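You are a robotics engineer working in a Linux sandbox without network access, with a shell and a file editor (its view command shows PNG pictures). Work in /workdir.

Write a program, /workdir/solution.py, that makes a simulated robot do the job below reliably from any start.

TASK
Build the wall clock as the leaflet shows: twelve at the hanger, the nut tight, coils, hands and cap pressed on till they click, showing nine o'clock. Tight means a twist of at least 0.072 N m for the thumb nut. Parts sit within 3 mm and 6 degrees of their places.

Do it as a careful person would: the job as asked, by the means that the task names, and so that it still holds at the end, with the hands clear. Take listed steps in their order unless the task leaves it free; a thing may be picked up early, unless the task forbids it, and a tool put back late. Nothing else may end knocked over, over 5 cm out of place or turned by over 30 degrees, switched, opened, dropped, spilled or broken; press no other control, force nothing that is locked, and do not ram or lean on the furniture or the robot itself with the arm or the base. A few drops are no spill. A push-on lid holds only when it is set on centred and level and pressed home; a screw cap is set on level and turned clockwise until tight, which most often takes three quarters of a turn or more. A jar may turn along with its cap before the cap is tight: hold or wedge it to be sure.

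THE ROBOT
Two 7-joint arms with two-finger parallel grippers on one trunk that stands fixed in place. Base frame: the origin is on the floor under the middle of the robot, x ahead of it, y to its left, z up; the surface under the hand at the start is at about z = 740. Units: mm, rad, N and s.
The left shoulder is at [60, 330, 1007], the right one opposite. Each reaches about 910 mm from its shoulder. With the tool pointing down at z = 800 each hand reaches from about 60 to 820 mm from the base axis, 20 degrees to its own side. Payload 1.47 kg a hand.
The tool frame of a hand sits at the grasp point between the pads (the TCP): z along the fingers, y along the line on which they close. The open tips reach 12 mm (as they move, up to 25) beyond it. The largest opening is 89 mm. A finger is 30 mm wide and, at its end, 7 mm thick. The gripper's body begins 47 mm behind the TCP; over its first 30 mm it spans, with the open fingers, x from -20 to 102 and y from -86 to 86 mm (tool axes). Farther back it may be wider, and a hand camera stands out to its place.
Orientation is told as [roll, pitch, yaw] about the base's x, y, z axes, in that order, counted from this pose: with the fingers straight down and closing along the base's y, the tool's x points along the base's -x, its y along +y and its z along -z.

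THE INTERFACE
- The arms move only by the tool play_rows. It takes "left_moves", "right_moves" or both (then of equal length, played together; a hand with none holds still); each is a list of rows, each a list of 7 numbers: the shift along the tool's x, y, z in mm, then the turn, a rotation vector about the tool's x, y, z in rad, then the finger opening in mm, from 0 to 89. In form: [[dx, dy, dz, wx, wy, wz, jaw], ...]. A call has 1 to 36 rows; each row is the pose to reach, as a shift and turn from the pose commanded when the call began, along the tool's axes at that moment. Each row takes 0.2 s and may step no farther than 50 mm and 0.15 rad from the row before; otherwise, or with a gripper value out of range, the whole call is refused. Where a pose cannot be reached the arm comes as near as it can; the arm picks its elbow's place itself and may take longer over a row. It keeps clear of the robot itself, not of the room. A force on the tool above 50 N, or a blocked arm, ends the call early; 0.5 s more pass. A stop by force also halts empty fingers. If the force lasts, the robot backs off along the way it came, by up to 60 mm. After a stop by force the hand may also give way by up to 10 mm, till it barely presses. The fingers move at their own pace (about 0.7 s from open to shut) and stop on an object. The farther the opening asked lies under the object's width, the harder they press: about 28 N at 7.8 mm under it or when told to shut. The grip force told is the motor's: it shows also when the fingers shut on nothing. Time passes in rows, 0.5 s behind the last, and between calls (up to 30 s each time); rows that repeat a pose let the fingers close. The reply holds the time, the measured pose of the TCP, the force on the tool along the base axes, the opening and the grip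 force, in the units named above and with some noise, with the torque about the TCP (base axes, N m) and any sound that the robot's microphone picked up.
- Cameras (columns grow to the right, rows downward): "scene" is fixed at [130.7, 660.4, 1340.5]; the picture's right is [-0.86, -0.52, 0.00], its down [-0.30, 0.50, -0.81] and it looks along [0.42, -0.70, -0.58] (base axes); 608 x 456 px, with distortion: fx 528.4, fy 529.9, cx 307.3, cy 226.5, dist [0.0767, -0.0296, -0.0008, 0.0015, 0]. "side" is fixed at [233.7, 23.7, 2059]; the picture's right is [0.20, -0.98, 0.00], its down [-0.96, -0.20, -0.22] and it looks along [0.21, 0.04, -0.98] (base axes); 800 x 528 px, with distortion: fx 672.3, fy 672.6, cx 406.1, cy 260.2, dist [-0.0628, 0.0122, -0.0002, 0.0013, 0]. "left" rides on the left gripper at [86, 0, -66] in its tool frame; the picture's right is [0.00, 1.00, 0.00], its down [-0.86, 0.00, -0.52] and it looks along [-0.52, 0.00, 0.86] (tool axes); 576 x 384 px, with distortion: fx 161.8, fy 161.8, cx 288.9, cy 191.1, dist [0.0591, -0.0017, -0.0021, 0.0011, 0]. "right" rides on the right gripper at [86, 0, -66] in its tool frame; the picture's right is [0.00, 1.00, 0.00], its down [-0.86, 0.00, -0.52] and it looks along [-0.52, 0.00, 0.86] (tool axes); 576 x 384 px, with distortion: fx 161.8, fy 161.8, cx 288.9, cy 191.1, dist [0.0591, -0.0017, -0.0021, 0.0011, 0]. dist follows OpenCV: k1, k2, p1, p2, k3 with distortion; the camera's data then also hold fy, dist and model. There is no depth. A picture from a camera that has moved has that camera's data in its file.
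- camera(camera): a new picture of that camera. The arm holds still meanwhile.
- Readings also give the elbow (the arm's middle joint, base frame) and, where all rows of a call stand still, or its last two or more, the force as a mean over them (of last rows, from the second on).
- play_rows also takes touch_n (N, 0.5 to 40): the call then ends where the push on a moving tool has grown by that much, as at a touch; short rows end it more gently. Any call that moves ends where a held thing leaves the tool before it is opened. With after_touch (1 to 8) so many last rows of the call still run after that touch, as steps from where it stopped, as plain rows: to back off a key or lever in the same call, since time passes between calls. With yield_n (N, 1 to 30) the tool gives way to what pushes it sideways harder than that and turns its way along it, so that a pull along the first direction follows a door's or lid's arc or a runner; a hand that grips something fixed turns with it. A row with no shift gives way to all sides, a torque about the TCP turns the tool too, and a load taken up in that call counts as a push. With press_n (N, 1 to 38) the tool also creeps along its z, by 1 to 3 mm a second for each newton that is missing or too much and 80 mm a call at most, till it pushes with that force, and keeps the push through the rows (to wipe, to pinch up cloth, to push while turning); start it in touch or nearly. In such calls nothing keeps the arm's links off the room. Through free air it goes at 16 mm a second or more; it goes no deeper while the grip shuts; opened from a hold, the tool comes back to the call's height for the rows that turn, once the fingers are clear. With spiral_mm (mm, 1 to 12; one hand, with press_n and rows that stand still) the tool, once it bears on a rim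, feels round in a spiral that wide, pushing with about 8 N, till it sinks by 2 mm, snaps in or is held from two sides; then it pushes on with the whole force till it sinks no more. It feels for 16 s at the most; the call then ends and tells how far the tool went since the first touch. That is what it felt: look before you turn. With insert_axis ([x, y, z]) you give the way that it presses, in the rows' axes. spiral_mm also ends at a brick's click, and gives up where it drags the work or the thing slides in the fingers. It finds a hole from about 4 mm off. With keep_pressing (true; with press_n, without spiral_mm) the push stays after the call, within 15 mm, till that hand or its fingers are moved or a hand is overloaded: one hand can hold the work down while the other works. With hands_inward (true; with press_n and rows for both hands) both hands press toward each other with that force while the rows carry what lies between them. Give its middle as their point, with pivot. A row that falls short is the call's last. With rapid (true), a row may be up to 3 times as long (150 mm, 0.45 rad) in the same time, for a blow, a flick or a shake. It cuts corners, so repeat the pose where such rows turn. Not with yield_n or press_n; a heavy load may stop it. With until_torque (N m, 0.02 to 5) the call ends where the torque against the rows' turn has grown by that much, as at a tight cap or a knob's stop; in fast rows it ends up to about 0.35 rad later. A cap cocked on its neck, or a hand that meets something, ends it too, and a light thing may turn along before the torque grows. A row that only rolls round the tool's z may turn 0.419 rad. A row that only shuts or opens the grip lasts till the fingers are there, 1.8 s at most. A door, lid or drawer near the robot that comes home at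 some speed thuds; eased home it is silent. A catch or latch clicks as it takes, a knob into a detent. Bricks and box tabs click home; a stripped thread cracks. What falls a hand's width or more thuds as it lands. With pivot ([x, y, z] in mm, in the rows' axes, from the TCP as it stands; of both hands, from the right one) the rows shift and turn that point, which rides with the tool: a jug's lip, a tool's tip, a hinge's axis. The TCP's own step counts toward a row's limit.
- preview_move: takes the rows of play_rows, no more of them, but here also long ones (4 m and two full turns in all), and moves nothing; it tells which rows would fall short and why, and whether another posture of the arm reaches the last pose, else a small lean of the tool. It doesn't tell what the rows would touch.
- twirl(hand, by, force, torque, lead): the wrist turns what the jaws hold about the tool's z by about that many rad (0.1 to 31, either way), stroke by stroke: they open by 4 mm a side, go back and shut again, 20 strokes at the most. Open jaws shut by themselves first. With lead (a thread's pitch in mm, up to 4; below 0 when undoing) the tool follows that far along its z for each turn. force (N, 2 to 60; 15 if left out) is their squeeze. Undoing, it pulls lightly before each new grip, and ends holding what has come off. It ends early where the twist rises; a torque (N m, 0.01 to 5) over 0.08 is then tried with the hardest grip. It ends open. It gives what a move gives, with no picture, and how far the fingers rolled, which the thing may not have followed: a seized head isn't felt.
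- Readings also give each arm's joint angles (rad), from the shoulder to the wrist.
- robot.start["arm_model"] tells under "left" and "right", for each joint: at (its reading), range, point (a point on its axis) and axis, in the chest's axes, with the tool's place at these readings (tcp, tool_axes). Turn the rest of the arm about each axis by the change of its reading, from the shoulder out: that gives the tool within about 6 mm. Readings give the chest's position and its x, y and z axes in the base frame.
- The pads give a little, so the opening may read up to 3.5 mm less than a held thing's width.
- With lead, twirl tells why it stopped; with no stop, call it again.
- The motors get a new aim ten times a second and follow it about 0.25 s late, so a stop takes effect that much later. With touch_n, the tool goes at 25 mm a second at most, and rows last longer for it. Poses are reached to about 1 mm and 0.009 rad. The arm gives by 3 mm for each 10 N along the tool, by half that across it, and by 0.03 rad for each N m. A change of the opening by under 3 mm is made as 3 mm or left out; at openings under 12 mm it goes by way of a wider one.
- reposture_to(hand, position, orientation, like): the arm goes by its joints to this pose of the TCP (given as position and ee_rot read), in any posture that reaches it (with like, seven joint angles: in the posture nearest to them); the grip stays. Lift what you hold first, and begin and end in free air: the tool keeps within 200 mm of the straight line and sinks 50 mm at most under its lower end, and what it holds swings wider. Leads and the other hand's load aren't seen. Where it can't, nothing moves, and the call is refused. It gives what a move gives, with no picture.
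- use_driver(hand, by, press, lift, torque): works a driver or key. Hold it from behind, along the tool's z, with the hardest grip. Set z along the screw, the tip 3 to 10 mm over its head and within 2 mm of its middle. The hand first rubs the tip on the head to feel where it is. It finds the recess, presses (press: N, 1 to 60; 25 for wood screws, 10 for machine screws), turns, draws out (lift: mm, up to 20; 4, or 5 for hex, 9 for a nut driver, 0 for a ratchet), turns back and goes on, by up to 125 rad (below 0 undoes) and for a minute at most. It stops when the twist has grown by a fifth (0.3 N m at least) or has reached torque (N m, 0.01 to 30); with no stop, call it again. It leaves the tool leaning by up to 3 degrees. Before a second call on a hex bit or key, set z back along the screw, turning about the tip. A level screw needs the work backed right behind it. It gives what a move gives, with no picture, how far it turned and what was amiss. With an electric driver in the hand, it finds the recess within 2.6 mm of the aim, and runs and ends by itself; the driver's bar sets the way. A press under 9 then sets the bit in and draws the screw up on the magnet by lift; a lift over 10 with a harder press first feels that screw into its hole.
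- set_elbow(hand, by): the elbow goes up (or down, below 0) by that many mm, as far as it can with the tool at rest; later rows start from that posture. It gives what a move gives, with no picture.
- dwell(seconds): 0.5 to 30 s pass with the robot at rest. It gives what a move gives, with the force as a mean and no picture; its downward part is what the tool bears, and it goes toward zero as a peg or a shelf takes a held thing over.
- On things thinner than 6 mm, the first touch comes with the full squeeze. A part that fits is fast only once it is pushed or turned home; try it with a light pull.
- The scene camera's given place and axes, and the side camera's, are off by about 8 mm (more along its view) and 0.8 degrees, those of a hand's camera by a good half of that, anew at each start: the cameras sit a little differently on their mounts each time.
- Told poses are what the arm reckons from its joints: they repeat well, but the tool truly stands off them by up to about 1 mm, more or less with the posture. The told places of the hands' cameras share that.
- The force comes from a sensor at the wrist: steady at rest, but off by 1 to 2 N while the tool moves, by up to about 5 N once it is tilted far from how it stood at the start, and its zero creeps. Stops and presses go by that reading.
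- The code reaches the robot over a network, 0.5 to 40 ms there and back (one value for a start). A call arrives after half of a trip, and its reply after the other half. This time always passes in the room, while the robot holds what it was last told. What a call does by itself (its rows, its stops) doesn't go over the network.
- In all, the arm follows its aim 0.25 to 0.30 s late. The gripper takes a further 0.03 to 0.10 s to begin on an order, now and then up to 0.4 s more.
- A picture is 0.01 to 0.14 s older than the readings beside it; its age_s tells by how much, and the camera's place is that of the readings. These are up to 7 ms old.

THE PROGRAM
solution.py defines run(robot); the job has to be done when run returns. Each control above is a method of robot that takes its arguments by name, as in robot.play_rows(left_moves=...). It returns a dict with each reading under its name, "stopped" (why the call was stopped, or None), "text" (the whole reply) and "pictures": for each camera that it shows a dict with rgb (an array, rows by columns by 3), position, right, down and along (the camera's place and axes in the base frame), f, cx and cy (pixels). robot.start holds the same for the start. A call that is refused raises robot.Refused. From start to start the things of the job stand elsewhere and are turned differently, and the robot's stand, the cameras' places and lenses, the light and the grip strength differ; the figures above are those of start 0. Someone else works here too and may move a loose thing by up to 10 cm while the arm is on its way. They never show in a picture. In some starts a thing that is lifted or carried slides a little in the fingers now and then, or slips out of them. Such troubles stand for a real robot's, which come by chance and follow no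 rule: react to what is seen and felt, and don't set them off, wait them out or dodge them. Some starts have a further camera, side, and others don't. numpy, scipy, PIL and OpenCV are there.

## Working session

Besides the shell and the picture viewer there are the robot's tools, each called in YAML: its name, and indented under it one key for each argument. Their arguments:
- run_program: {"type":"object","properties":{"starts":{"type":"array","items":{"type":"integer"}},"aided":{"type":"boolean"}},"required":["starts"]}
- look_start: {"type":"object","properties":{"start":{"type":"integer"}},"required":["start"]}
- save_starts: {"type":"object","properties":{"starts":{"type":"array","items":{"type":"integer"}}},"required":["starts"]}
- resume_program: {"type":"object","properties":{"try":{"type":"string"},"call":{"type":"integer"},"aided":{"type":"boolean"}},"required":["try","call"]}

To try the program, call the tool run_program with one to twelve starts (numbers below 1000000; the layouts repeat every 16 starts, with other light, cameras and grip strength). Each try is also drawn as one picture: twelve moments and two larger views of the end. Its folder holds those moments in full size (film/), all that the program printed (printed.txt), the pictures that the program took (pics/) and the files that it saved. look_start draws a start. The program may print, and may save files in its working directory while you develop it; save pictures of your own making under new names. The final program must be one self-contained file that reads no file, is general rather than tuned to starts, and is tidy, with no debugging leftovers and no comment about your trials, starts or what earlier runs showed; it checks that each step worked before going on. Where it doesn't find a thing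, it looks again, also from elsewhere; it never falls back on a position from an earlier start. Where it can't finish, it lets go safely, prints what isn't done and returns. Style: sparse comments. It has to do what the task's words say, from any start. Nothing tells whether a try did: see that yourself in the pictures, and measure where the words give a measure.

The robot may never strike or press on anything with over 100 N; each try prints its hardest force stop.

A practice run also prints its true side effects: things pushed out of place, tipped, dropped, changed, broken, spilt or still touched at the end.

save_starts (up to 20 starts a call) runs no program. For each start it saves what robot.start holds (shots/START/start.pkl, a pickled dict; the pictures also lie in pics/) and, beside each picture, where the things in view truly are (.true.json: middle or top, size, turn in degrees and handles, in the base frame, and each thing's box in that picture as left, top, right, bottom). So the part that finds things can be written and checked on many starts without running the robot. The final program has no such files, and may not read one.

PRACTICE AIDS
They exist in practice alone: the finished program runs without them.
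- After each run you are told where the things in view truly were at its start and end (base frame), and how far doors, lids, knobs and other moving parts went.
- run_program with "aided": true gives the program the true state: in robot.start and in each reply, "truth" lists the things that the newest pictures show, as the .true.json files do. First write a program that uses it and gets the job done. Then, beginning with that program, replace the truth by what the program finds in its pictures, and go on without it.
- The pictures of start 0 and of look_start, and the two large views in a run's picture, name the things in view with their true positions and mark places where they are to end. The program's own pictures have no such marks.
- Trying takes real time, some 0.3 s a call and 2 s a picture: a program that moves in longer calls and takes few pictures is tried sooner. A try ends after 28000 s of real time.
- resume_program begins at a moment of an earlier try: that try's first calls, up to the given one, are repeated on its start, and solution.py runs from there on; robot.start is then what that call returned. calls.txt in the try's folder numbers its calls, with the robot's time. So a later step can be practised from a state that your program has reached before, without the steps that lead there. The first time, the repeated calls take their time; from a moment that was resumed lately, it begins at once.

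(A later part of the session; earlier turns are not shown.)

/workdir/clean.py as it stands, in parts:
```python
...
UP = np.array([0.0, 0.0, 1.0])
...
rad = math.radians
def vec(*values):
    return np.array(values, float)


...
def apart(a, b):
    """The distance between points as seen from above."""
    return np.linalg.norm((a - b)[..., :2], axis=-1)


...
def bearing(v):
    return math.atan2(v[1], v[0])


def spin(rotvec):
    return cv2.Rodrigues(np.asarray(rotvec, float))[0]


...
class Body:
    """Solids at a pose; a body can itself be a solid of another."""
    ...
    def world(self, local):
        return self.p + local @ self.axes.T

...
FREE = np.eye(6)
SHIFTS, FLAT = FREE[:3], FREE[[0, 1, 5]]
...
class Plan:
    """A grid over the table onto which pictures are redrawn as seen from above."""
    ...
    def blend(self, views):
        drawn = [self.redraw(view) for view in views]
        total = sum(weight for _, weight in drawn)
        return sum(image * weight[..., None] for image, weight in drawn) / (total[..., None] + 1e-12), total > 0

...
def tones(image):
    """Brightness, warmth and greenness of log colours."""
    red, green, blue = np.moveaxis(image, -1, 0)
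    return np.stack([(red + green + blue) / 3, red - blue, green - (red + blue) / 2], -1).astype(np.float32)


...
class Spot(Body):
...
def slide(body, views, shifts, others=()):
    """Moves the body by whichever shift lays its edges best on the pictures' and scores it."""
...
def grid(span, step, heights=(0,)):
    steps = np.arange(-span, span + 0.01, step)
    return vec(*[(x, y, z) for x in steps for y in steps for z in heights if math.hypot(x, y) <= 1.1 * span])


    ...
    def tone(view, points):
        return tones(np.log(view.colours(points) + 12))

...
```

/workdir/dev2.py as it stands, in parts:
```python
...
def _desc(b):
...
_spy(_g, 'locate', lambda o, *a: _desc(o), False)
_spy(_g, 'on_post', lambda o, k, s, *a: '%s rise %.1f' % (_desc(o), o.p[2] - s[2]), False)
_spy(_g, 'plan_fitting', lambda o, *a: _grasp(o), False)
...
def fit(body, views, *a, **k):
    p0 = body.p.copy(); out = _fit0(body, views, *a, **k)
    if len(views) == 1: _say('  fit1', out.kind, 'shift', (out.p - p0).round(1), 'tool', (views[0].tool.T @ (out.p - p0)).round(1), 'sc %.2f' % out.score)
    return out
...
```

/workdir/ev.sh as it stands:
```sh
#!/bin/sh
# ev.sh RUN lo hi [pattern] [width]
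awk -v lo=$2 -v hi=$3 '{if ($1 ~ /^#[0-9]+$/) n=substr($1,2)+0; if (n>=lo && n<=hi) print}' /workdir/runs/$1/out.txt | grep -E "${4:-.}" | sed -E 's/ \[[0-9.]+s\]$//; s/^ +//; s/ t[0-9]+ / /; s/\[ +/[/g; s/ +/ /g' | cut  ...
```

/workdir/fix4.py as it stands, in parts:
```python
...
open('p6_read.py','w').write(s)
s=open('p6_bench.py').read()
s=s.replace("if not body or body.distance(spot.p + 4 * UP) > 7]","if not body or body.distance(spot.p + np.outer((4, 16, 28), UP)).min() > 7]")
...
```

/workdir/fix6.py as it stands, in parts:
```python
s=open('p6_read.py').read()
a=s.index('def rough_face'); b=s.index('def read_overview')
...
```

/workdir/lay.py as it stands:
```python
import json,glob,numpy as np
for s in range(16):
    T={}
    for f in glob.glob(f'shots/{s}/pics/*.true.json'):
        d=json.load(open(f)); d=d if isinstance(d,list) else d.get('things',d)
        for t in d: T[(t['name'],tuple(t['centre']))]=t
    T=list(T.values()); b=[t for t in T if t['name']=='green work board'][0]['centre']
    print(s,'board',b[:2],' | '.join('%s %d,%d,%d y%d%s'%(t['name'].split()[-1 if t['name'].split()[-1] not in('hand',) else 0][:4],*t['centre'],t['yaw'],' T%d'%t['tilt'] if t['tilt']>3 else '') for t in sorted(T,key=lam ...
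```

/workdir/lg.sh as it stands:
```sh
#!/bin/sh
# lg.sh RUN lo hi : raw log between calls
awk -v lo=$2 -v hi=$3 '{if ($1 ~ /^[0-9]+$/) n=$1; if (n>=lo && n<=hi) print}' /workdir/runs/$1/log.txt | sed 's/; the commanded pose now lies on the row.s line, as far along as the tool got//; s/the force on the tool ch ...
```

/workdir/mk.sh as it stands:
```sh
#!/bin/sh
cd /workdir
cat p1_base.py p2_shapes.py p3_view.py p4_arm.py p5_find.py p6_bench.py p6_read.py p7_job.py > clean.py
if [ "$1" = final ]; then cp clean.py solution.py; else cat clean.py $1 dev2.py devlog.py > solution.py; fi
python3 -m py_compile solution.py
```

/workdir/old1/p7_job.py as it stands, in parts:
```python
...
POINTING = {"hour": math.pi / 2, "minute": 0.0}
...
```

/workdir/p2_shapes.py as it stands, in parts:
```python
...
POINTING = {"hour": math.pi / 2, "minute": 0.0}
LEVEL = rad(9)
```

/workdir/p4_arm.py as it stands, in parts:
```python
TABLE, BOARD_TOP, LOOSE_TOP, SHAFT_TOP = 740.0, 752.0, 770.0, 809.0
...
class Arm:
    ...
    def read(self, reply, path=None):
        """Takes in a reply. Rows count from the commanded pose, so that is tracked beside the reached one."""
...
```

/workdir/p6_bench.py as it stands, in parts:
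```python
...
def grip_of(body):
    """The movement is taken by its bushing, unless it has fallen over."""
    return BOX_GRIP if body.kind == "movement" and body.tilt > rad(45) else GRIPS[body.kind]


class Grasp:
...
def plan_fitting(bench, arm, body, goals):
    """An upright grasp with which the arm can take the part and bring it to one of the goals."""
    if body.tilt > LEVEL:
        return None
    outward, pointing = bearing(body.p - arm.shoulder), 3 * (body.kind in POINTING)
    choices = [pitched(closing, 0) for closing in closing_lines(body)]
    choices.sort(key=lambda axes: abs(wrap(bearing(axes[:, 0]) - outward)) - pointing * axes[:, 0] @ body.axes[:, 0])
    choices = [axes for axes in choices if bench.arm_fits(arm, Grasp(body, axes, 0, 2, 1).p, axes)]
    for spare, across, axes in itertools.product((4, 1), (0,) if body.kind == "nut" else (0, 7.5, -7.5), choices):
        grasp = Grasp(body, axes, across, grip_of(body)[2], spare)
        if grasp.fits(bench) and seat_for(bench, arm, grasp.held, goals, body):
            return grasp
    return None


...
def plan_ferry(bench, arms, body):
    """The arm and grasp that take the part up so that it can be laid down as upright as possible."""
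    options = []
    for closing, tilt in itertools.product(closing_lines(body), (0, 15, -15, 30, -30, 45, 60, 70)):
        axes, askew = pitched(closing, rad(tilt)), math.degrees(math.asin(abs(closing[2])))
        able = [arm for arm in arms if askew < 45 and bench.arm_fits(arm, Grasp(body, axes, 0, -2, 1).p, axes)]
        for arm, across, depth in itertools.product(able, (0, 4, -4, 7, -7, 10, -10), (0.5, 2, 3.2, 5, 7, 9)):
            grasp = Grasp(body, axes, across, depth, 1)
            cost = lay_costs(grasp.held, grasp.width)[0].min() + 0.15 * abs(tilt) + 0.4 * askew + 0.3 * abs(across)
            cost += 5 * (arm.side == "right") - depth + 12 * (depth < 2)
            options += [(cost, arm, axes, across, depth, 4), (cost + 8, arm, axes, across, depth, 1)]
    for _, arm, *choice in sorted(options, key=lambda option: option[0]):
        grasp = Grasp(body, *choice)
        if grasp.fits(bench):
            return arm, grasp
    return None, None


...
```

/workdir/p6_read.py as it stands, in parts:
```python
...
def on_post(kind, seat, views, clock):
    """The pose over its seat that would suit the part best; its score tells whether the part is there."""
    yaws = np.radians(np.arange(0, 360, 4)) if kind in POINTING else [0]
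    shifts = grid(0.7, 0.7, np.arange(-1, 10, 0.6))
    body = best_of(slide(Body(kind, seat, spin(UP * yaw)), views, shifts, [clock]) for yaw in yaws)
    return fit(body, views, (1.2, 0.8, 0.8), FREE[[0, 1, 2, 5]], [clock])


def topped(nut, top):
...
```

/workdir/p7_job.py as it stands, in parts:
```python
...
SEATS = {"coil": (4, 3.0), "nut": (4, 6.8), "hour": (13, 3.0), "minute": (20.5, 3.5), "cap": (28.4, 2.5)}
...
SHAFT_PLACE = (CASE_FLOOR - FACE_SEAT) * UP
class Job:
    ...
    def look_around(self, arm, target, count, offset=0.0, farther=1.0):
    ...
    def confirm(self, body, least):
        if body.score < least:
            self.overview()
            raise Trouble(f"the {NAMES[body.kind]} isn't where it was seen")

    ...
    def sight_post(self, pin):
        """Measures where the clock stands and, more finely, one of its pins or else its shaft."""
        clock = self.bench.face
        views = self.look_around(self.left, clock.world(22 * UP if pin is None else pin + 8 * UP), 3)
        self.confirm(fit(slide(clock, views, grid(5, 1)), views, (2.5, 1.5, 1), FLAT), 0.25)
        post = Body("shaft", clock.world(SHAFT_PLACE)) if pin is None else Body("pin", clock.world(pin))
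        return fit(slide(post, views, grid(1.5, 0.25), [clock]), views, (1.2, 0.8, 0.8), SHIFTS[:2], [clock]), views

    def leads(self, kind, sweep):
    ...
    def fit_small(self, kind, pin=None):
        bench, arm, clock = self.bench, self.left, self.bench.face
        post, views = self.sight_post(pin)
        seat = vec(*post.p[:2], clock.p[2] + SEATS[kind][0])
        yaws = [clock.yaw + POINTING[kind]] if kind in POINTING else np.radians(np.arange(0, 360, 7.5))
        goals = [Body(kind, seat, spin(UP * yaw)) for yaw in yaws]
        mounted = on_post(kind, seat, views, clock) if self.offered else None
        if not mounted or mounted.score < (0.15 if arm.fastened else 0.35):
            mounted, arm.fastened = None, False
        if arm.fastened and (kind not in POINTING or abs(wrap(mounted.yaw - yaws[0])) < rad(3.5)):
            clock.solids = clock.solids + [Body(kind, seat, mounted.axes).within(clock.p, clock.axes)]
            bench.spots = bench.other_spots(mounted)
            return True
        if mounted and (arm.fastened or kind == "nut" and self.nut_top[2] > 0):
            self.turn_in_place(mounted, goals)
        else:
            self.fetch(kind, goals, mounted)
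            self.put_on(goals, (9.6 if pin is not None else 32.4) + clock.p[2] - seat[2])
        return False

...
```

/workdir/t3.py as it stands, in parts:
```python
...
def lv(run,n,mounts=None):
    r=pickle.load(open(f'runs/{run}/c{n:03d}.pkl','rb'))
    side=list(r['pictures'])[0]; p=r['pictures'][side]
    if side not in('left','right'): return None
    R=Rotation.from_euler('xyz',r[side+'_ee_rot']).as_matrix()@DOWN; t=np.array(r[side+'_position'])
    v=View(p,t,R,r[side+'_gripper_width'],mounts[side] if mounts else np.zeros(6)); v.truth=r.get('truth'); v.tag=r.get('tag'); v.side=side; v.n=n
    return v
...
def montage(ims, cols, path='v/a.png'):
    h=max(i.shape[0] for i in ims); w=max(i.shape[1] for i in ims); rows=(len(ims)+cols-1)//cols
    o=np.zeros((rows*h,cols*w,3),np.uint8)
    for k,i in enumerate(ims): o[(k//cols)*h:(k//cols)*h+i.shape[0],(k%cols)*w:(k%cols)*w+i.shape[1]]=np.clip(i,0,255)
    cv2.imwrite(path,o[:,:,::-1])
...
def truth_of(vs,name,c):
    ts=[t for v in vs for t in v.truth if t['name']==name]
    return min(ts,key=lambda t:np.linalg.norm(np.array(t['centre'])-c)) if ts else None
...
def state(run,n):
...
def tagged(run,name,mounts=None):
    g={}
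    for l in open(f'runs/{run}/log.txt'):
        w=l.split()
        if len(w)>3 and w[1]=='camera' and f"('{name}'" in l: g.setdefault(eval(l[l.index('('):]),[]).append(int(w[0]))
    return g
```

```bash
cd /workdir && cat > sub.py <<'EOF'
def sub(f,a,b,n=1):
    s=open('/workdir/'+f).read(); assert s.count(a)>=1,(f,a); s=s.replace(a,b) if n==0 else s.replace(a,b,n); open('/workdir/'+f,'w').write(s)
EOF
python3 - <<'EOF'
from sub import sub
sub('p7_job.py','''        """Measures where the clock stands and, more finely, one of its pins or else its shaft."""
        clock = self.bench.face
        views = self.look_around(self.left, clock.world(22 * UP if pin is None else pin + 8 * UP), 3)
        self.confirm(fit(slide(clock, views, grid(5, 1)), views, (2.5, 1.5, 1), FLAT), 0.25)
        post = Body("shaft", clock.world(SHAFT_PLACE)) if pin is None else Body("pin", clock.world(pin))
        return fit(slide(post, views, grid(1.5, 0.25), [clock]), views, (1.2, 0.8, 0.8), SHIFTS[:2], [clock]), views
''','''        """Measures where the clock stands, from around one of its pins or else its shaft."""
        clock = self.bench.face
        views = self.look_around(self.left, clock.world(22 * UP if pin is None else pin + 8 * UP), 3)
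        self.confirm(fit(slide(clock, views, grid(5, 1)), views, (2.5, 1.5, 1), FLAT), 0.2)
        return Body("shaft", clock.world(SHAFT_PLACE)) if pin is None else Body("pin", clock.world(pin)), views
''')
sub('p7_job.py','''        seat = vec(*post.p[:2], clock.p[2] + SEATS[kind][0])
        yaws = [clock.yaw + POINTING[kind]] if kind in POINTING else np.radians(np.arange(0, 360, 7.5))
        goals = [Body(kind, seat, spin(UP * yaw)) for yaw in yaws]
        mounted = on_post(kind, seat, views, clock) if self.offered else None
        if not mounted or mounted.score < (0.15 if arm.fastened else 0.35):
            mounted, arm.fastened = None, False
''','''        level = clock.p[2] + SEATS[kind][0]
        mounted = on_post(kind, vec(*post.p[:2], level), views, clock) if self.offered else None
        if not mounted:
            arm.fastened = False
            fit(slide(post, views, grid(1.5, 0.25), [clock]), views, (1.2, 0.8, 0.8), SHIFTS[:2], [clock])
        seat = vec(*(mounted or post).p[:2], level)
        yaws = clock.yaw + (vec(POINTING[kind]) if kind in POINTING else np.radians(np.arange(0, 360, 15)))
        goals = [Body(kind, seat, spin(UP * yaw)) for yaw in yaws]
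''')
sub('p7_job.py','''+ clock.p[2] - seat[2])''','''- SEATS[kind][0])''')
sub('p6_read.py','''    """The pose over its seat that would suit the part best; its score tells whether the part is there."""''','''    """The part, if it is seen on or over its seat."""''')
sub('p6_read.py','''    return fit(body, views, (1.2, 0.8, 0.8), FREE[[0, 1, 2, 5]], [clock])
''','''    fit(body, views, (1.2, 0.8, 0.8), FREE[[0, 1, 2, 5]], [clock])
    return body if body.score > (0.32 if kind == "cap" else 0.22) else None
''')
sub('p6_bench.py','''    for spare, across, axes in itertools.product((4, 1), (0,) if body.kind == "nut" else (0, 7.5, -7.5), choices):
        grasp = Grasp(body, axes, across, grip_of(body)[2], spare)
''','''    acrosses = {"nut": (0,), "coil": (8.5, -8.5)}.get(body.kind, (0, 7.5, -7.5))
    for spare, across, axes in itertools.product((4, 1), acrosses, choices):
        squared = Body(body.kind, body.p, spin(UP * bearing(axes[:, 0]))) if len(goals) > 1 else body
        grasp = Grasp(squared, axes, across, grip_of(body)[2], spare)
''')
sub('p6_bench.py','''itertools.product(able, (0, 4, -4, 7, -7, 10, -10), (0.5, 2, 3.2, 5, 7, 9)):''','''itertools.product(able, (0, 4, -4, 7, -7, 10, -10, 11.5, -11.5), (0.5, 2, 3.5, 5, 7, 9)):''')
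sub('p6_bench.py','''            cost += 5 * (arm.side == "right") - depth + 12 * (depth < 2)
''','''            cost += 5 * (arm.side == "right") - depth + 5 * max(0, 3.5 - min(depth, 15 - abs(across)))
''')
sub('dev2.py',"""lambda o, k, s, *a: '%s rise %.1f' % (_desc(o), o.p[2] - s[2]), False)""","""lambda o, k, s, *a: '%s off %s' % (_desc(o), o and (o.p - s).round(1)), False)""")
EOF
grep -n "def fit_small" -A28 p7_job.py; python3 lay.py | head -150 | cut -c1-220
```

```text
298:    def fit_small(self, kind, pin=None):
299-        bench, arm, clock = self.bench, self.left, self.bench.face
300-        post, views = self.sight_post(pin)
301-        level = clock.p[2] + SEATS[kind][0]
302-        mounted = on_post(kind, vec(*post.p[:2], level), views, clock) if self.offered else None
303-        if not mounted:
304-            arm.fastened = False
305-            fit(slide(post, views, grid(1.5, 0.25), [clock]), views, (1.2, 0.8, 0.8), SHIFTS[:2], [clock])
306-        seat = vec(*(mounted or post).p[:2], level)
307-        yaws = clock.yaw + (vec(POINTING[kind]) if kind in POINTING else np.radians(np.arange(0, 360, 15)))
308-        goals = [Body(kind, seat, spin(UP * yaw)) for yaw in yaws]
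309-        if arm.fastened and (kind not in POINTING or abs(wrap(mounted.yaw - yaws[0])) < rad(3.5)):
310-            clock.solids = clock.solids + [Body(kind, seat, mounted.axes).within(clock.p, clock.axes)]
311-            bench.spots = bench.other_spots(mounted)
312-            return True
313-        if mounted and (arm.fastened or kind == "nut" and self.nut_top[2] > 0):
314-            self.turn_in_place(mounted, goals)
315-        else:
316-            self.fetch(kind, goals, mounted)
317-            self.put_on(goals, (9.6 if pin is not None else 32.4) - SEATS[kind][0])
318-        return False
319-
320-    def put_on(self, goals, post_height):
321-        arm, kind = self.left, self.left.held.kind
322-        goal = seat_for(self.bench, arm, arm.held, goals)
323-        if goal is None:
324-            raise Trouble(f"the {NAMES[kind]} lies awkwardly in the fingers")
325-        p = self.hover(goal, post_height + 8)
326-        self.ease_in(p, SEATS[kind][1], 40)
0 board [593.0, 90.0] move 706,-112,776 y91 | coil 438,20,748 y-64 | coil 426,-100,747 y-155 T139 | coil 543,-35,760 y-90 | coil 543,-95,760 y-90 | hour 610,-72,755 y-98 | minu 638,-193,755 y-141 | cap 361,-47,746 y-148 
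1 board [593.0, 140.0] move 664,-41,776 y-80 | coil 431,25,748 y21 | coil 407,-21,748 y-117 | coil 535,25,760 y-141 | coil 543,-45,760 y-90 | hour 587,-19,755 y127 | minu 674,-149,751 y-51 T20 | cap 455,-81,758 y63 | nut
2 board [593.0, 90.0] move 707,-38,776 y69 | coil 488,-35,760 y-90 | coil 458,-90,760 y149 | coil 543,-35,760 y-90 | coil 543,-95,760 y-90 | hour 669,-134,755 y19 | minu 587,-193,754 y-15 T27 | cap 441,-169,746 y109 T132
3 board [693.0, 140.0] move 817,176,776 y-86 | coil 525,58,748 y79 | coil 532,-9,747 y-73 T139 | coil 632,11,760 y-135 | coil 643,-45,760 y-90 | hour 697,-7,755 y-92 | minu 741,-123,755 y-68 | cap 427,-25,746 y21 | nut 6
4 board [593.0, 140.0] move 714,-14,776 y-5 | coil 420,-5,748 y-25 | coil 409,-71,748 y-153 | coil 543,15,760 y-90 | coil 543,-45,760 y-90 | hour 610,-22,755 y-98 | minu 665,-101,755 y-43 | cap 523,-155,746 y96 T92 | nut
5 board [643.0, 140.0] move 760,-33,776 y41 | coil 470,106,748 y8 | coil 473,-34,748 y92 | coil 593,15,760 y-90 | coil 561,-37,760 y-33 | hour 660,-22,755 y-98 | minu 660,-93,755 y50 | cap 507,-99,758 y28 | nut 593,-105,
6 board [643.0, 140.0] move 717,-24,776 y174 | coil 478,85,748 y75 | coil 517,-16,760 y160 | coil 563,20,760 y180 | coil 593,-45,760 y-90 | hour 660,-23,755 y-98 | minu 636,-101,755 y-149 | cap 552,-164,746 y-73 T67 | nu
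7 board [643.0, 140.0] move 765,51,776 y176 | coil 490,94,752 y118 T32 | coil 476,-33,748 y-98 | coil 574,31,760 y173 | coil 584,-11,760 y-67 | hour 632,-32,755 y-172 | minu 642,-106,755 y-41 | cap 380,-70,746 y10 | nut 
8 board [643.0, 140.0] move 733,7,776 y12 | coil 514,9,760 y-94 | coil 548,-71,760 y31 | coil 593,15,760 y-90 | coil 593,-45,760 y-90 | hour 631,-29,755 y94 | minu 738,-104,755 y-60 | cap 599,-179,746 y-72 | nut 593,-105
9 board [593.0, 90.0] move 680,-79,776 y113 | coil 436,-15,748 y-81 | coil 390,-83,748 y-65 | coil 506,-17,760 y-4 | coil 543,-95,760 y-90 | hour 610,-72,755 y-98 | minu 633,-153,755 y-84 | cap 331,-87,746 y-83 | nut 523
10 board [643.0, 140.0] move 763,160,776 y24 | coil 483,-9,748 y17 | coil 520,-52,760 y154 | coil 593,15,760 y-90 | coil 564,-40,760 y110 | hour 656,-41,755 y-41 | minu 686,-126,755 y-96 | cap 356,-45,746 y-52 | nut 548,
11 board [643.0, 40.0] move 754,-119,776 y29 | coil 473,-2,748 y-100 | coil 541,-106,760 y-50 | coil 593,-85,760 y-90 | coil 593,-145,760 y-90 | hour 655,-127,755 y68 | minu 617,-190,755 y110 | cap 470,-195,746 y88 T155 
12 board [643.0, 90.0] move 775,119,776 y-2 | coil 509,-17,760 y-67 | coil 504,-93,760 y-172 | coil 574,-15,760 y-100 | coil 593,-95,760 y-90 | hour 638,-103,755 y77 | minu 752,-169,755 y-6 | cap 554,-148,758 y115 | nut 
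13 board [593.0, 140.0] move 719,104,776 y-16 | coil 395,30,748 y113 | coil 440,-67,753 y-89 T35 | coil 543,15,760 y-90 | coil 543,-45,760 y-90 | hour 588,-7,755 y-135 | minu 663,-96,755 y-159 | cap 476,-154,746 y-106 | 
14 board [643.0, 140.0] move 772,-14,776 y-9 | coil 538,15,760 y-90 | coil 552,-33,760 y8 | coil 593,15,760 y-90 | coil 593,-45,760 y-90 | hour 711,-50,755 y70 | minu 669,-148,752 y26 T23 | cap 490,-112,746 y-67 | nut 57
15 board [593.0, 140.0] move 656,-66,776 y106 | coil 488,15,760 y-90 | coil 458,-27,760 y101 | coil 543,15,760 y-90 | coil 513,-45,760 y-120 | hour 587,-31,755 y-48 | minu 665,-147,745 y-98 T56 | cap 465,-81,758 y-56 | n
```

```bash
cd /workdir && python3 - <<'EOF'
from sub import sub
sub('p6_bench.py','if len(goals) > 1 else body','if body.kind in ROUND else body')
sub('p2_shapes.py','LEVEL = rad(9)','ROUND = ("coil", "nut", "cap")\nLEVEL = rad(9)')
EOF
./mk.sh
```

```text
(no output)
```

run_program:
  starts: [3,4,5,6,7,11]
  aided: true

```text
start 3: the program ran to its end; ended at 1508 s after 607 calls; force stops 0; side effects: none; picture: runs/020_start3/film.png
truly, at the start (base frame, mm): clock movement middle [817.0, 176.0, 776.0], turned -86.0 degrees; pink clock face middle [693.0, 335.0, 768.0], turned -140.0 degrees; hour coil middle [525.0, 58.0, 748.0], turned 79.0 degrees; hour coil middle [532.0, -9.0, 747.0], turned -73.0 degrees; hour coil middle [632.0, 11.0, 760.0], turned -135.0 degrees; hour coil middle [643.0, -45.0, 760.0], turned -90.0 degrees; thumb nut middle [643.0, -105.0, 756.0], turned -90.0 degrees; hour hand middle [697.0, -7.0, 755.0], turned -92.0 degrees; minute hand middle [741.0, -123.0, 755.0], turned -68.0 degrees; pearl cap middle [427.0, -25.0, 746.0], turned 21.0 degrees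; clock case middle [671.0, 140.0, 769.0], turned -90.0 degrees; green work board middle [693.0, 140.0, 757.0], turned -90.0 degrees
truly, at the end (base frame, mm): clock movement middle [648.0, 141.0, 785.0], turned -91.0 degrees; pink clock face middle [657.0, 141.0, 782.0], turned -90.0 degrees; hour coil middle [657.0, 201.0, 788.0], turned -158.0 degrees; hour coil middle [657.0, 81.0, 788.0], turned 70.0 degrees; hour coil middle [717.0, 141.0, 788.0], turned -113.0 degrees; hour coil middle [597.0, 141.0, 788.0], turned 114.0 degrees; thumb nut middle [656.0, 141.0, 784.0], turned 165.0 degrees; hour hand middle [656.0, 154.0, 793.0], turned -90.0 degrees; minute hand middle [676.0, 141.0, 801.0], turned -90.0 degrees; pearl cap middle [656.0, 141.0, 810.0], turned 52.0 degrees
#75 Once more, as the movement slipped in the fingers
#149 Once more, as the face doesn't go on
#248 Once more, as the coil slipped in the fingers
#470 Once more, as the hour hand slipped in the fingers
#606 The clock is built.

start 4: the program ran to its end; ended at 1476 s after 614 calls; force stops 0; side effects: none; picture: runs/020_start4/film.png
truly, at the start (base frame, mm): clock movement middle [714.0, -14.0, 776.0], turned -5.0 degrees; pink clock face middle [593.0, 335.0, 768.0], turned -140.0 degrees; hour coil middle [420.0, -5.0, 748.0], turned -25.0 degrees; hour coil middle [409.0, -71.0, 748.0], turned -153.0 degrees; hour coil middle [543.0, 15.0, 760.0], turned -90.0 degrees; hour coil middle [543.0, -45.0, 760.0], turned -90.0 degrees; thumb nut middle [543.0, -105.0, 756.0], turned -90.0 degrees; hour hand middle [610.0, -22.0, 755.0], turned -98.0 degrees; minute hand middle [665.0, -101.0, 755.0], turned -43.0 degrees; pearl cap middle [523.0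, -155.0, 746.0], turned 96.0 degrees; clock case middle [571.0, 140.0, 769.0], turned -90.0 degrees; green work board middle [593.0, 140.0, 757.0], turned -90.0 degrees
truly, at the end (base frame, mm): clock movement middle [548.0, 141.0, 785.0], turned -91.0 degrees; pink clock face middle [557.0, 141.0, 782.0], turned -90.0 degrees; hour coil middle [556.0, 81.0, 788.0], turned -69.0 degrees; hour coil middle [556.0, 201.0, 788.0], turned -37.0 degrees; hour coil middle [616.0, 140.0, 788.0], turned -69.0 degrees; hour coil middle [496.0, 141.0, 788.0], turned 102.0 degrees; thumb nut middle [556.0, 141.0, 784.0], turned -76.0 degrees; hour hand middle [556.0, 153.0, 793.0], turned -91.0 degrees; minute hand middle [576.0, 141.0, 801.0], turned -90.0 degrees; pearl cap middle [556.0, 141.0, 810.0], turned 76.0 degrees; clock case middle [569.0, 140.0, 769.0], turned -90.0 degrees
#122 Once more, as the face has slid in the fingers
#531 Once more, as the cap slipped in the fingers
#613 The clock is built.

start 5: the program ran to its end; ended at 1281 s after 519 calls; force stops 0; side effects: none; picture: runs/020_start5/film.png
truly, at the start (base frame, mm): clock movement middle [760.0, -33.0, 776.0], turned 41.0 degrees; pink clock face middle [643.0, 335.0, 768.0], turned -140.0 degrees; hour coil middle [470.0, 106.0, 748.0], turned 8.0 degrees; hour coil middle [473.0, -34.0, 748.0], turned 92.0 degrees; hour coil middle [593.0, 15.0, 760.0], turned -90.0 degrees; hour coil middle [561.0, -37.0, 760.0], turned -33.0 degrees; thumb nut middle [593.0, -105.0, 756.0], turned -90.0 degrees; hour hand middle [660.0, -22.0, 755.0], turned -98.0 degrees; minute hand middle [660.0, -93.0, 755.0], turned 50.0 degrees; pearl cap middle [507.0, -99.0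, 758.0], turned 28.0 degrees; clock case middle [621.0, 140.0, 769.0], turned -90.0 degrees; green work board middle [643.0, 140.0, 757.0], turned -90.0 degrees
truly, at the end (base frame, mm): clock movement middle [598.0, 141.0, 785.0], turned -91.0 degrees; pink clock face middle [606.0, 141.0, 782.0], turned -91.0 degrees; hour coil middle [607.0, 201.0, 788.0], turned 94.0 degrees; hour coil middle [666.0, 140.0, 788.0], turned 91.0 degrees; hour coil middle [546.0, 141.0, 788.0], turned 113.0 degrees; hour coil middle [606.0, 81.0, 788.0], turned -96.0 degrees; thumb nut middle [606.0, 141.0, 784.0], turned -77.0 degrees; hour hand middle [606.0, 153.0, 793.0], turned -91.0 degrees; minute hand middle [626.0, 141.0, 801.0], turned -90.0 degrees; pearl cap middle [606.0, 141.0, 810.0], turned 93.0 degrees
#72 Once more, as the left arm stopped short
#518 The clock is built.

start 6: the program ran to its end; ended at 1203 s after 495 calls; force stops 0; side effects: none; picture: runs/020_start6/film.png
truly, at the start (base frame, mm): clock movement middle [717.0, -24.0, 776.0], turned 174.0 degrees; pink clock face middle [643.0, 335.0, 768.0], turned -140.0 degrees; hour coil middle [478.0, 85.0, 748.0], turned 75.0 degrees; hour coil middle [517.0, -16.0, 760.0], turned 160.0 degrees; hour coil middle [563.0, 20.0, 760.0], turned 180.0 degrees; hour coil middle [593.0, -45.0, 760.0], turned -90.0 degrees; thumb nut middle [593.0, -105.0, 756.0], turned -90.0 degrees; hour hand middle [660.0, -23.0, 755.0], turned -98.0 degrees; minute hand middle [636.0, -101.0, 755.0], turned -149.0 degrees; pearl cap middle [552.0, -164.0, 746.0], turned -73.0 degrees; clock case middle [621.0, 140.0, 769.0], turned -90.0 degrees; green work board middle [643.0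, 140.0, 757.0], turned -90.0 degrees
truly, at the end (base frame, mm): clock movement middle [598.0, 141.0, 785.0], turned -91.0 degrees; pink clock face middle [606.0, 141.0, 782.0], turned -90.0 degrees; hour coil middle [607.0, 200.0, 788.0], turned -157.0 degrees; hour coil middle [667.0, 140.0, 788.0], turned -173.0 degrees; hour coil middle [606.0, 80.0, 788.0], turned 112.0 degrees; hour coil middle [547.0, 141.0, 788.0], turned 113.0 degrees; thumb nut middle [606.0, 141.0, 784.0], turned -128.0 degrees; hour hand middle [606.0, 153.0, 793.0], turned -89.0 degrees; minute hand middle [626.0, 140.0, 801.0], turned -91.0 degrees; pearl cap middle [606.0, 141.0, 810.0], turned 98.0 degrees
#131 Once more, as the face slipped in the fingers
#494 The clock is built.

start 7: the program ran to its end; ended at 2480 s after 998 calls; force stops 0; side effects: none; picture: runs/020_start7/film.png
truly, at the start (base frame, mm): clock movement middle [765.0, 51.0, 776.0], turned 176.0 degrees; pink clock face middle [643.0, 335.0, 768.0], turned -140.0 degrees; hour coil middle [490.0, 94.0, 752.0], turned 118.0 degrees; hour coil middle [476.0, -33.0, 748.0], turned -98.0 degrees; hour coil middle [574.0, 31.0, 760.0], turned 173.0 degrees; hour coil middle [584.0, -11.0, 760.0], turned -67.0 degrees; thumb nut middle [584.0, -130.0, 756.0], turned 29.0 degrees; hour hand middle [632.0, -32.0, 755.0], turned -172.0 degrees; minute hand middle [642.0, -106.0, 755.0], turned -41.0 degrees; pearl cap middle [380.0, -70.0, 746.0], turned 10.0 degrees; clock case middle [621.0, 140.0, 769.0], turned -90.0 degrees; green work board middle [643.0, 140.0, 757.0], turned -90.0 degrees
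truly, at the end (base frame, mm): clock movement middle [599.0, 142.0, 785.0], turned -91.0 degrees; pink clock face middle [608.0, 142.0, 782.0], turned -90.0 degrees; hour coil middle [608.0, 202.0, 788.0], turned 29.0 degrees; hour coil middle [607.0, 82.0, 788.0], turned 142.0 degrees; hour coil middle [547.0, 142.0, 788.0], turned -24.0 degrees; hour coil middle [667.0, 141.0, 788.0], turned -24.0 degrees; thumb nut middle [607.0, 142.0, 784.0], turned 20.0 degrees; hour hand middle [607.0, 154.0, 793.0], turned -90.0 degrees; minute hand middle [627.0, 142.0, 801.0], turned -90.0 degrees; pearl cap middle [607.0, 142.0, 810.0], turned -165.0 degrees
#161 Once more, as the coil slipped in the fingers
#284 Once more, as the coil has slid in the fingers
#549 Once more, as the cap slipped in the fingers
#615 Once more, as the cap slipped in the fingers
#816 Once more, as the cap won't lie upright
#995 The clock is built.

start 11: the program ran to its end; ended at 300 s after 146 calls; force stops 0; side effects: none; picture: runs/020_start11/film.png
truly, at the start (base frame, mm): clock movement middle [754.0, -119.0, 776.0], turned 29.0 degrees; pink clock face middle [643.0, 235.0, 768.0], turned -140.0 degrees; hour coil middle [473.0, -2.0, 748.0], turned -100.0 degrees; hour coil middle [541.0, -106.0, 760.0], turned -50.0 degrees; hour coil middle [593.0, -85.0, 760.0], turned -90.0 degrees; hour coil middle [593.0, -145.0, 760.0], turned -90.0 degrees; thumb nut middle [561.0, -216.0, 756.0], turned 151.0 degrees; hour hand middle [655.0, -127.0, 755.0], turned 68.0 degrees; minute hand middle [617.0, -190.0, 755.0], turned 110.0 degrees; pearl cap middle [470.0, -195.0, 746.0], turned 88.0 degrees; clock case middle [621.0, 40.0, 769.0], turned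 -90.0 degrees; green work board middle [643.0, 40.0, 757.0], turned -90.0 degrees
truly, at the end (base frame, mm): clock movement middle [428.0, -104.0, 764.0], turned -35.0 degrees; pink clock face middle [643.0, 235.0, 768.0], turned -140.0 degrees; hour coil middle [473.0, -2.0, 748.0], turned -100.0 degrees; hour coil middle [541.0, -106.0, 760.0], turned -50.0 degrees; hour coil middle [593.0, -85.0, 760.0], turned -90.0 degrees; hour coil middle [593.0, -145.0, 760.0], turned -90.0 degrees; thumb nut middle [561.0, -216.0, 756.0], turned 151.0 degrees; hour hand middle [655.0, -127.0, 755.0], turned 68.0 degrees; minute hand middle [617.0, -190.0, 755.0], turned 110.0 degrees; pearl cap middle [470.0, -195.0, 746.0], turned 88.0 degrees
#102 Once more, as the movement slipped in the fingers
#122 Once more, as the case isn't where it was seen
#145 Stopped, as no movement was found. Not done: movement, face, coil, coil, coil, coil, nut, hour hand, minute hand, cap
```

```bash
cd /workdir && ./ev.sh 020_start11 60 150 . 230; ./lg.sh 020_start11 96 106 250 | grep -v '>>>'
```

```text
#63 confirm case 0.33
#63 sight_case case p[608.5 40.9 752. ] yaw 0.1 tilt 0 sc 0.33 | err [0.5 0.9 0. ] T0
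#73 locate movement p[750.1 -111.4 752. ] yaw 118.5 tilt 0 sc 0.48 | err [-0.1 0.6 0.3] T0 dyaw -0.5
#73 examine movement at [752. -117. 760.] -> movement p[750.1 -111.4 752. ] yaw 118.5 tilt 0 sc 0.48 | err [-0.1 0.6 0.3] T0 dyaw -0.5
#73 plan_fitting None
#73 plan_ferry right az 90 lean 15 x_up 0.26 pt [-4. 0. 19.7] jaw 20
#77 fit1 movement shift [-0.2 0.1 0. ] tool [0.1 -0.2 0. ] sc 0.52
#79 seize right width 7.6
#80 plan_laying [431.7 -98.2 783.9] z_axis [0.22 0.14 -0.97] -> movement p[432.9 -97.4 740. ] yaw 59.9 tilt 0 sc 0.00 | err [-325.1 14.6 -30.7] T0 dyaw -59.1
#82 lower short 1.2 foot [433.3 -97. 740.7] F [0.6 0.1 1.5]
#97 locate movement p[434.7 -97.7 740. ] yaw 56.7 tilt 0 sc 0.51 | err [1.3 0.6 0.3] T0 dyaw 0.7
#97 examine movement at [421. -104. 748.] -> movement p[434.7 -97.7 740. ] yaw 56.7 tilt 0 sc 0.51 | err [1.3 0.6 0.3] T0 dyaw 0.7
#97 plan_fitting az -45 lean 0 x_up 0.00 pt [0. 0. 19.2] jaw 20
#99 fit1 movement shift [-0.8 0.4 0. ] tool [-0.9 0.3 0. ] sc 0.55
#101 seize left width 7.6
Once more, as the movement slipped in the fingers
#104 plan_laying [433.7 -98. 782.5] z_axis [0. 0. -1.] -> movement p[433.8 -98. 740.1] yaw 52.2 tilt 0 sc 0.00 | err [-0.2 -0.3 -40.6] T0 dyaw -6.8
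#106 lower short 19.9 foot [434.2 -98.2 759.5] F [-0.3 0.1 0.2]
#108 recover done
#122 overview board p[643.2 41.2 752. ] yaw 0.2 tilt 0 sc 0.53 | err [0.2 1.2 0. ] T0 / case p[608.5 41. 752. ] yaw 0.2 tilt 0 sc 0.53 | err [0.5 1. 0. ] T0 / face p[644.1 236.1 762.6] yaw 0.0 tilt 3 sc 0.00 | err [1.4 1.1 1. ] T0
Once more, as the case isn't where it was seen
#122 recover done
#132 confirm case 0.32
#132 sight_case case p[608.4 40.8 752. ] yaw 0.1 tilt 0 sc 0.32 | err [0.4 0.8 0. ] T0
#137 overview board p[643.1 41.5 752. ] yaw 0.2 tilt 0 sc 0.57 | err [0.1 1.5 0. ] T0 / case p[608.5 41.1 752. ] yaw 0.2 tilt 0 sc 0.55 | err [0.5 1.2 0. ] T0 / face p[643.8 236.7 762.6] yaw -0.0 tilt 2 sc 0.00 | err [1. 1.7 1. ] 
#141 overview board p[643.1 41.1 752. ] yaw 0.2 tilt 0 sc 0.59 | err [0.1 1.1 0. ] T0 / case p[608.5 41. 752. ] yaw 0.2 tilt 0 sc 0.55 | err [0.5 1. 0. ] T0 / face p[644.3 236.6 762.4] yaw -0.0 tilt 2 sc 0.00 | err [1.5 1.6 0.8] T
#145 overview board p[643.2 41.5 752. ] yaw 0.2 tilt 0 sc 0.54 | err [0.2 1.5 0. ] T0 / case p[608.6 41.1 752. ] yaw 0.2 tilt 0 sc 0.57 | err [0.6 1.1 0. ] T0 / face p[643.9 236.8 762.5] yaw -0.0 tilt 2 sc 0.00 | err [1.1 1.8 0.9]
Stopped, as no movement was found. Not done: movement, face, coil, coil, coil, coil, nut, hour hand, minute hand, cap
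#146 END
96 left=(15, [-60.74, 60.9, 69.4, -0.0, -0.0, 1.57, 89.0]) -> 204.7 [361.2, -98.6, 825.6] [0.0, -0.002, -0.092] [0.1, 0.1, 0.1] [-0.01, 0.01, 0.0] 88.4 0.2 []
97 camera left ('examine', 'movement', 84)
98 left=(22, [-73.49, 7.41, 6.87, -0.0, 0.0, -2.45, 20.0]) -> 211.7 [434.8, -97.6, 818.8] [0.002, -0.002, 2.353] [0.0, 0.1, 0.1] [-0.02, 0.01, -0.01] 20.0 0.0 []
99 camera left ('seize', 'movement', 97)
100 left=(14, [0.01, 0.01, 36.01, 0.0, 0.0, 0.0, 20.0]) touch_n=4.0 -> 215.2 [434.8, -97.5, 782.3] [0.002, -0.002, 2.353] [-0.3, 0.3, 0.1] [-0.04, -0.04, -0.01] 20.0 0.1 []
101 left=(3, [0.0, 0.0, 0.0, 0.0, 0.0, 0.0, 0.0]) -> 216.6 [434.9, -97.5, 782.4] [0.002, -0.002, 2.353] [0.0, 0.1, 0.4] [-0.04, -0.02, 0.0] 7.6 28.1 []
102 left=(3, [-0.01, 0.01, -20.0, 0.0, 0.0, 0.0, 0.0]) -> 217.8 [434.3, -97.2, 802.4] [0.002, -0.003, 2.353] [-0.3, 0.3, -0.8] [-0.04, -0.03, -0.02] 2.8 16.8 []
103 left=(3, [0.0, 0.0, 0.0, 0.0, 0.0, 0.0, 0.0]) -> 218.9 [434.4, -97.3, 802.6] [0.002, -0.002, 2.353] [-0.2, 0.2, -0.5] [-0.02, -0.03, -0.02] 2.8 24.3 []
104 left=(4, [-0.04, 0.03, -40.0, 0.0, 0.0, 0.0, 0.0]) -> 220.3 [434.7, -97.5, 842.0] [0.002, -0.003, 2.353] [-0.3, 0.3, -0.8] [-0.04, -0.05, 0.0] 2.8 24.9 []
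105 left=(4, [-0.33, 0.92, 34.0, 0.0, 0.0, 0.08, 0.0]) -> 221.7 [433.6, -97.8, 808.6] [0.002, 0.0, 2.279] [-0.8, 0.3, 0.1] [-0.04, -0.12, 0.01] 2.8 25.0 []
106 left=(17, [0.04, -0.0, 26.51, 0.0, 0.0, 0.0, 0.0]) touch_n=3 -> 223.0 [434.2, -98.1, 801.9] [0.002, 0.0, 2.279] [-0.3, 0.1, 0.2] [-0.04, -0.09, 0.0] 2.8 25.4 ["stopped in row 4 (left hand): TOUCH"]
```

View /workdir/runs/020_start11/film.png

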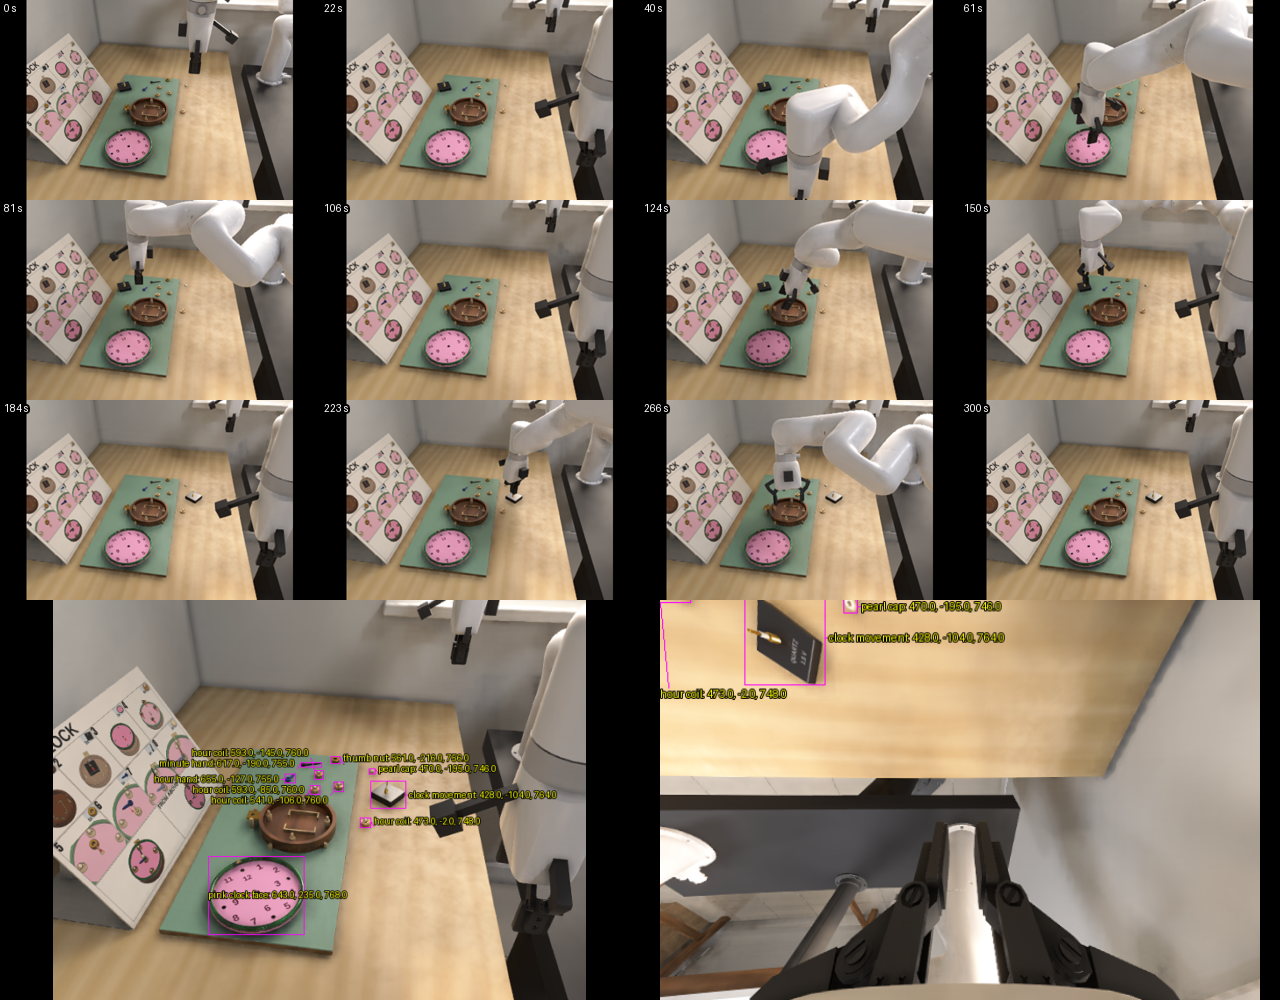

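```bash
cd /workdir && cat > s26.py <<'EOF'
exec(open('/workdir/t3.py').read())
run=sys.argv[1]; ims=[]
for n in map(int,sys.argv[2].split(',')):
    G=tagged(run,'overview'); key=min(G,key=lambda k:abs(G[k][-1]-n)); b,m=state(run,G[key][-1]); vs=[lv(run,k,m) for k in G[key]]
    plan = Plan(vec(0, 0, 0), 0, (280, 960), (-420, 580), 3.0, lambda points: BOARD_TOP)
    image, valid = plan.blend(vs); tone=tones(image)
    light, warm, green = np.moveaxis(tone - np.median(tone[valid], 0), -1, 0)
    local=(plan.points-b.board.p)@b.board.axes
    ground = np.median(light[valid & (np.abs(local[..., :2]) < (136, 276)).all(-1)])
    t=truth_of(vs,'clock movement',vs[0].tcp); c=np.array(t['centre']); k=apart(plan.points,c)<15
    print(G[key],'ground',ground,'movement',np.median(light[k]),np.median(warm[k]),np.median(green[k]),valid[k].mean(), 'median tone',np.median(tone[valid], 0))
    ims+=[cv2.resize(np.exp(image)[::-1,::-1]-12,None,fx=1.7,fy=1.7)]+[v.rgb for v in vs]
montage(ims,3)
EOF
python3 s26.py 020_start11 137; grep -h "confirm case" runs/0[12]*/out.txt | awk '{print $5}' | sort | tr '\n' ' '; echo; grep -h "confirm dial" runs/0[12]*/out.txt | awk '{print $5}' | sort | tr '\n' ' '; echo;  grep -h "confirm face" runs/0[12]*/out.txt | awk '{print $5}' | sort | uniq -c | tr '\n' ' '
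```

```text
[135, 137] ground -0.14012432 movement -0.33564472 -0.22362721 -0.05276002 1.0 median tone [5.05 0.35 0.06]
0.32 0.33 0.38 0.40 0.40 0.41 0.41 0.41 0.42 0.42 0.42 0.43 0.43 0.43 0.44 0.45 0.45 0.45 0.46 0.47 0.47 0.47 0.48 0.48 0.51 
0.37 0.38 0.40 0.40 0.41 0.41 0.45 0.46 0.52 0.62 0.63 0.64 0.65 0.66 0.66 0.69 0.70 0.71 0.71 0.73 0.73 0.73 0.74 0.74 0.75 0.75 0.75 0.77 0.78 0.80 
      2 0.26       2 0.28       3 0.29       3 0.30      11 0.31       7 0.32      13 0.33      17 0.34      14 0.35      12 0.36      11 0.37      13 0.38       9 0.39      15 0.40       5 0.41       2 0.42       4 0.43 
```

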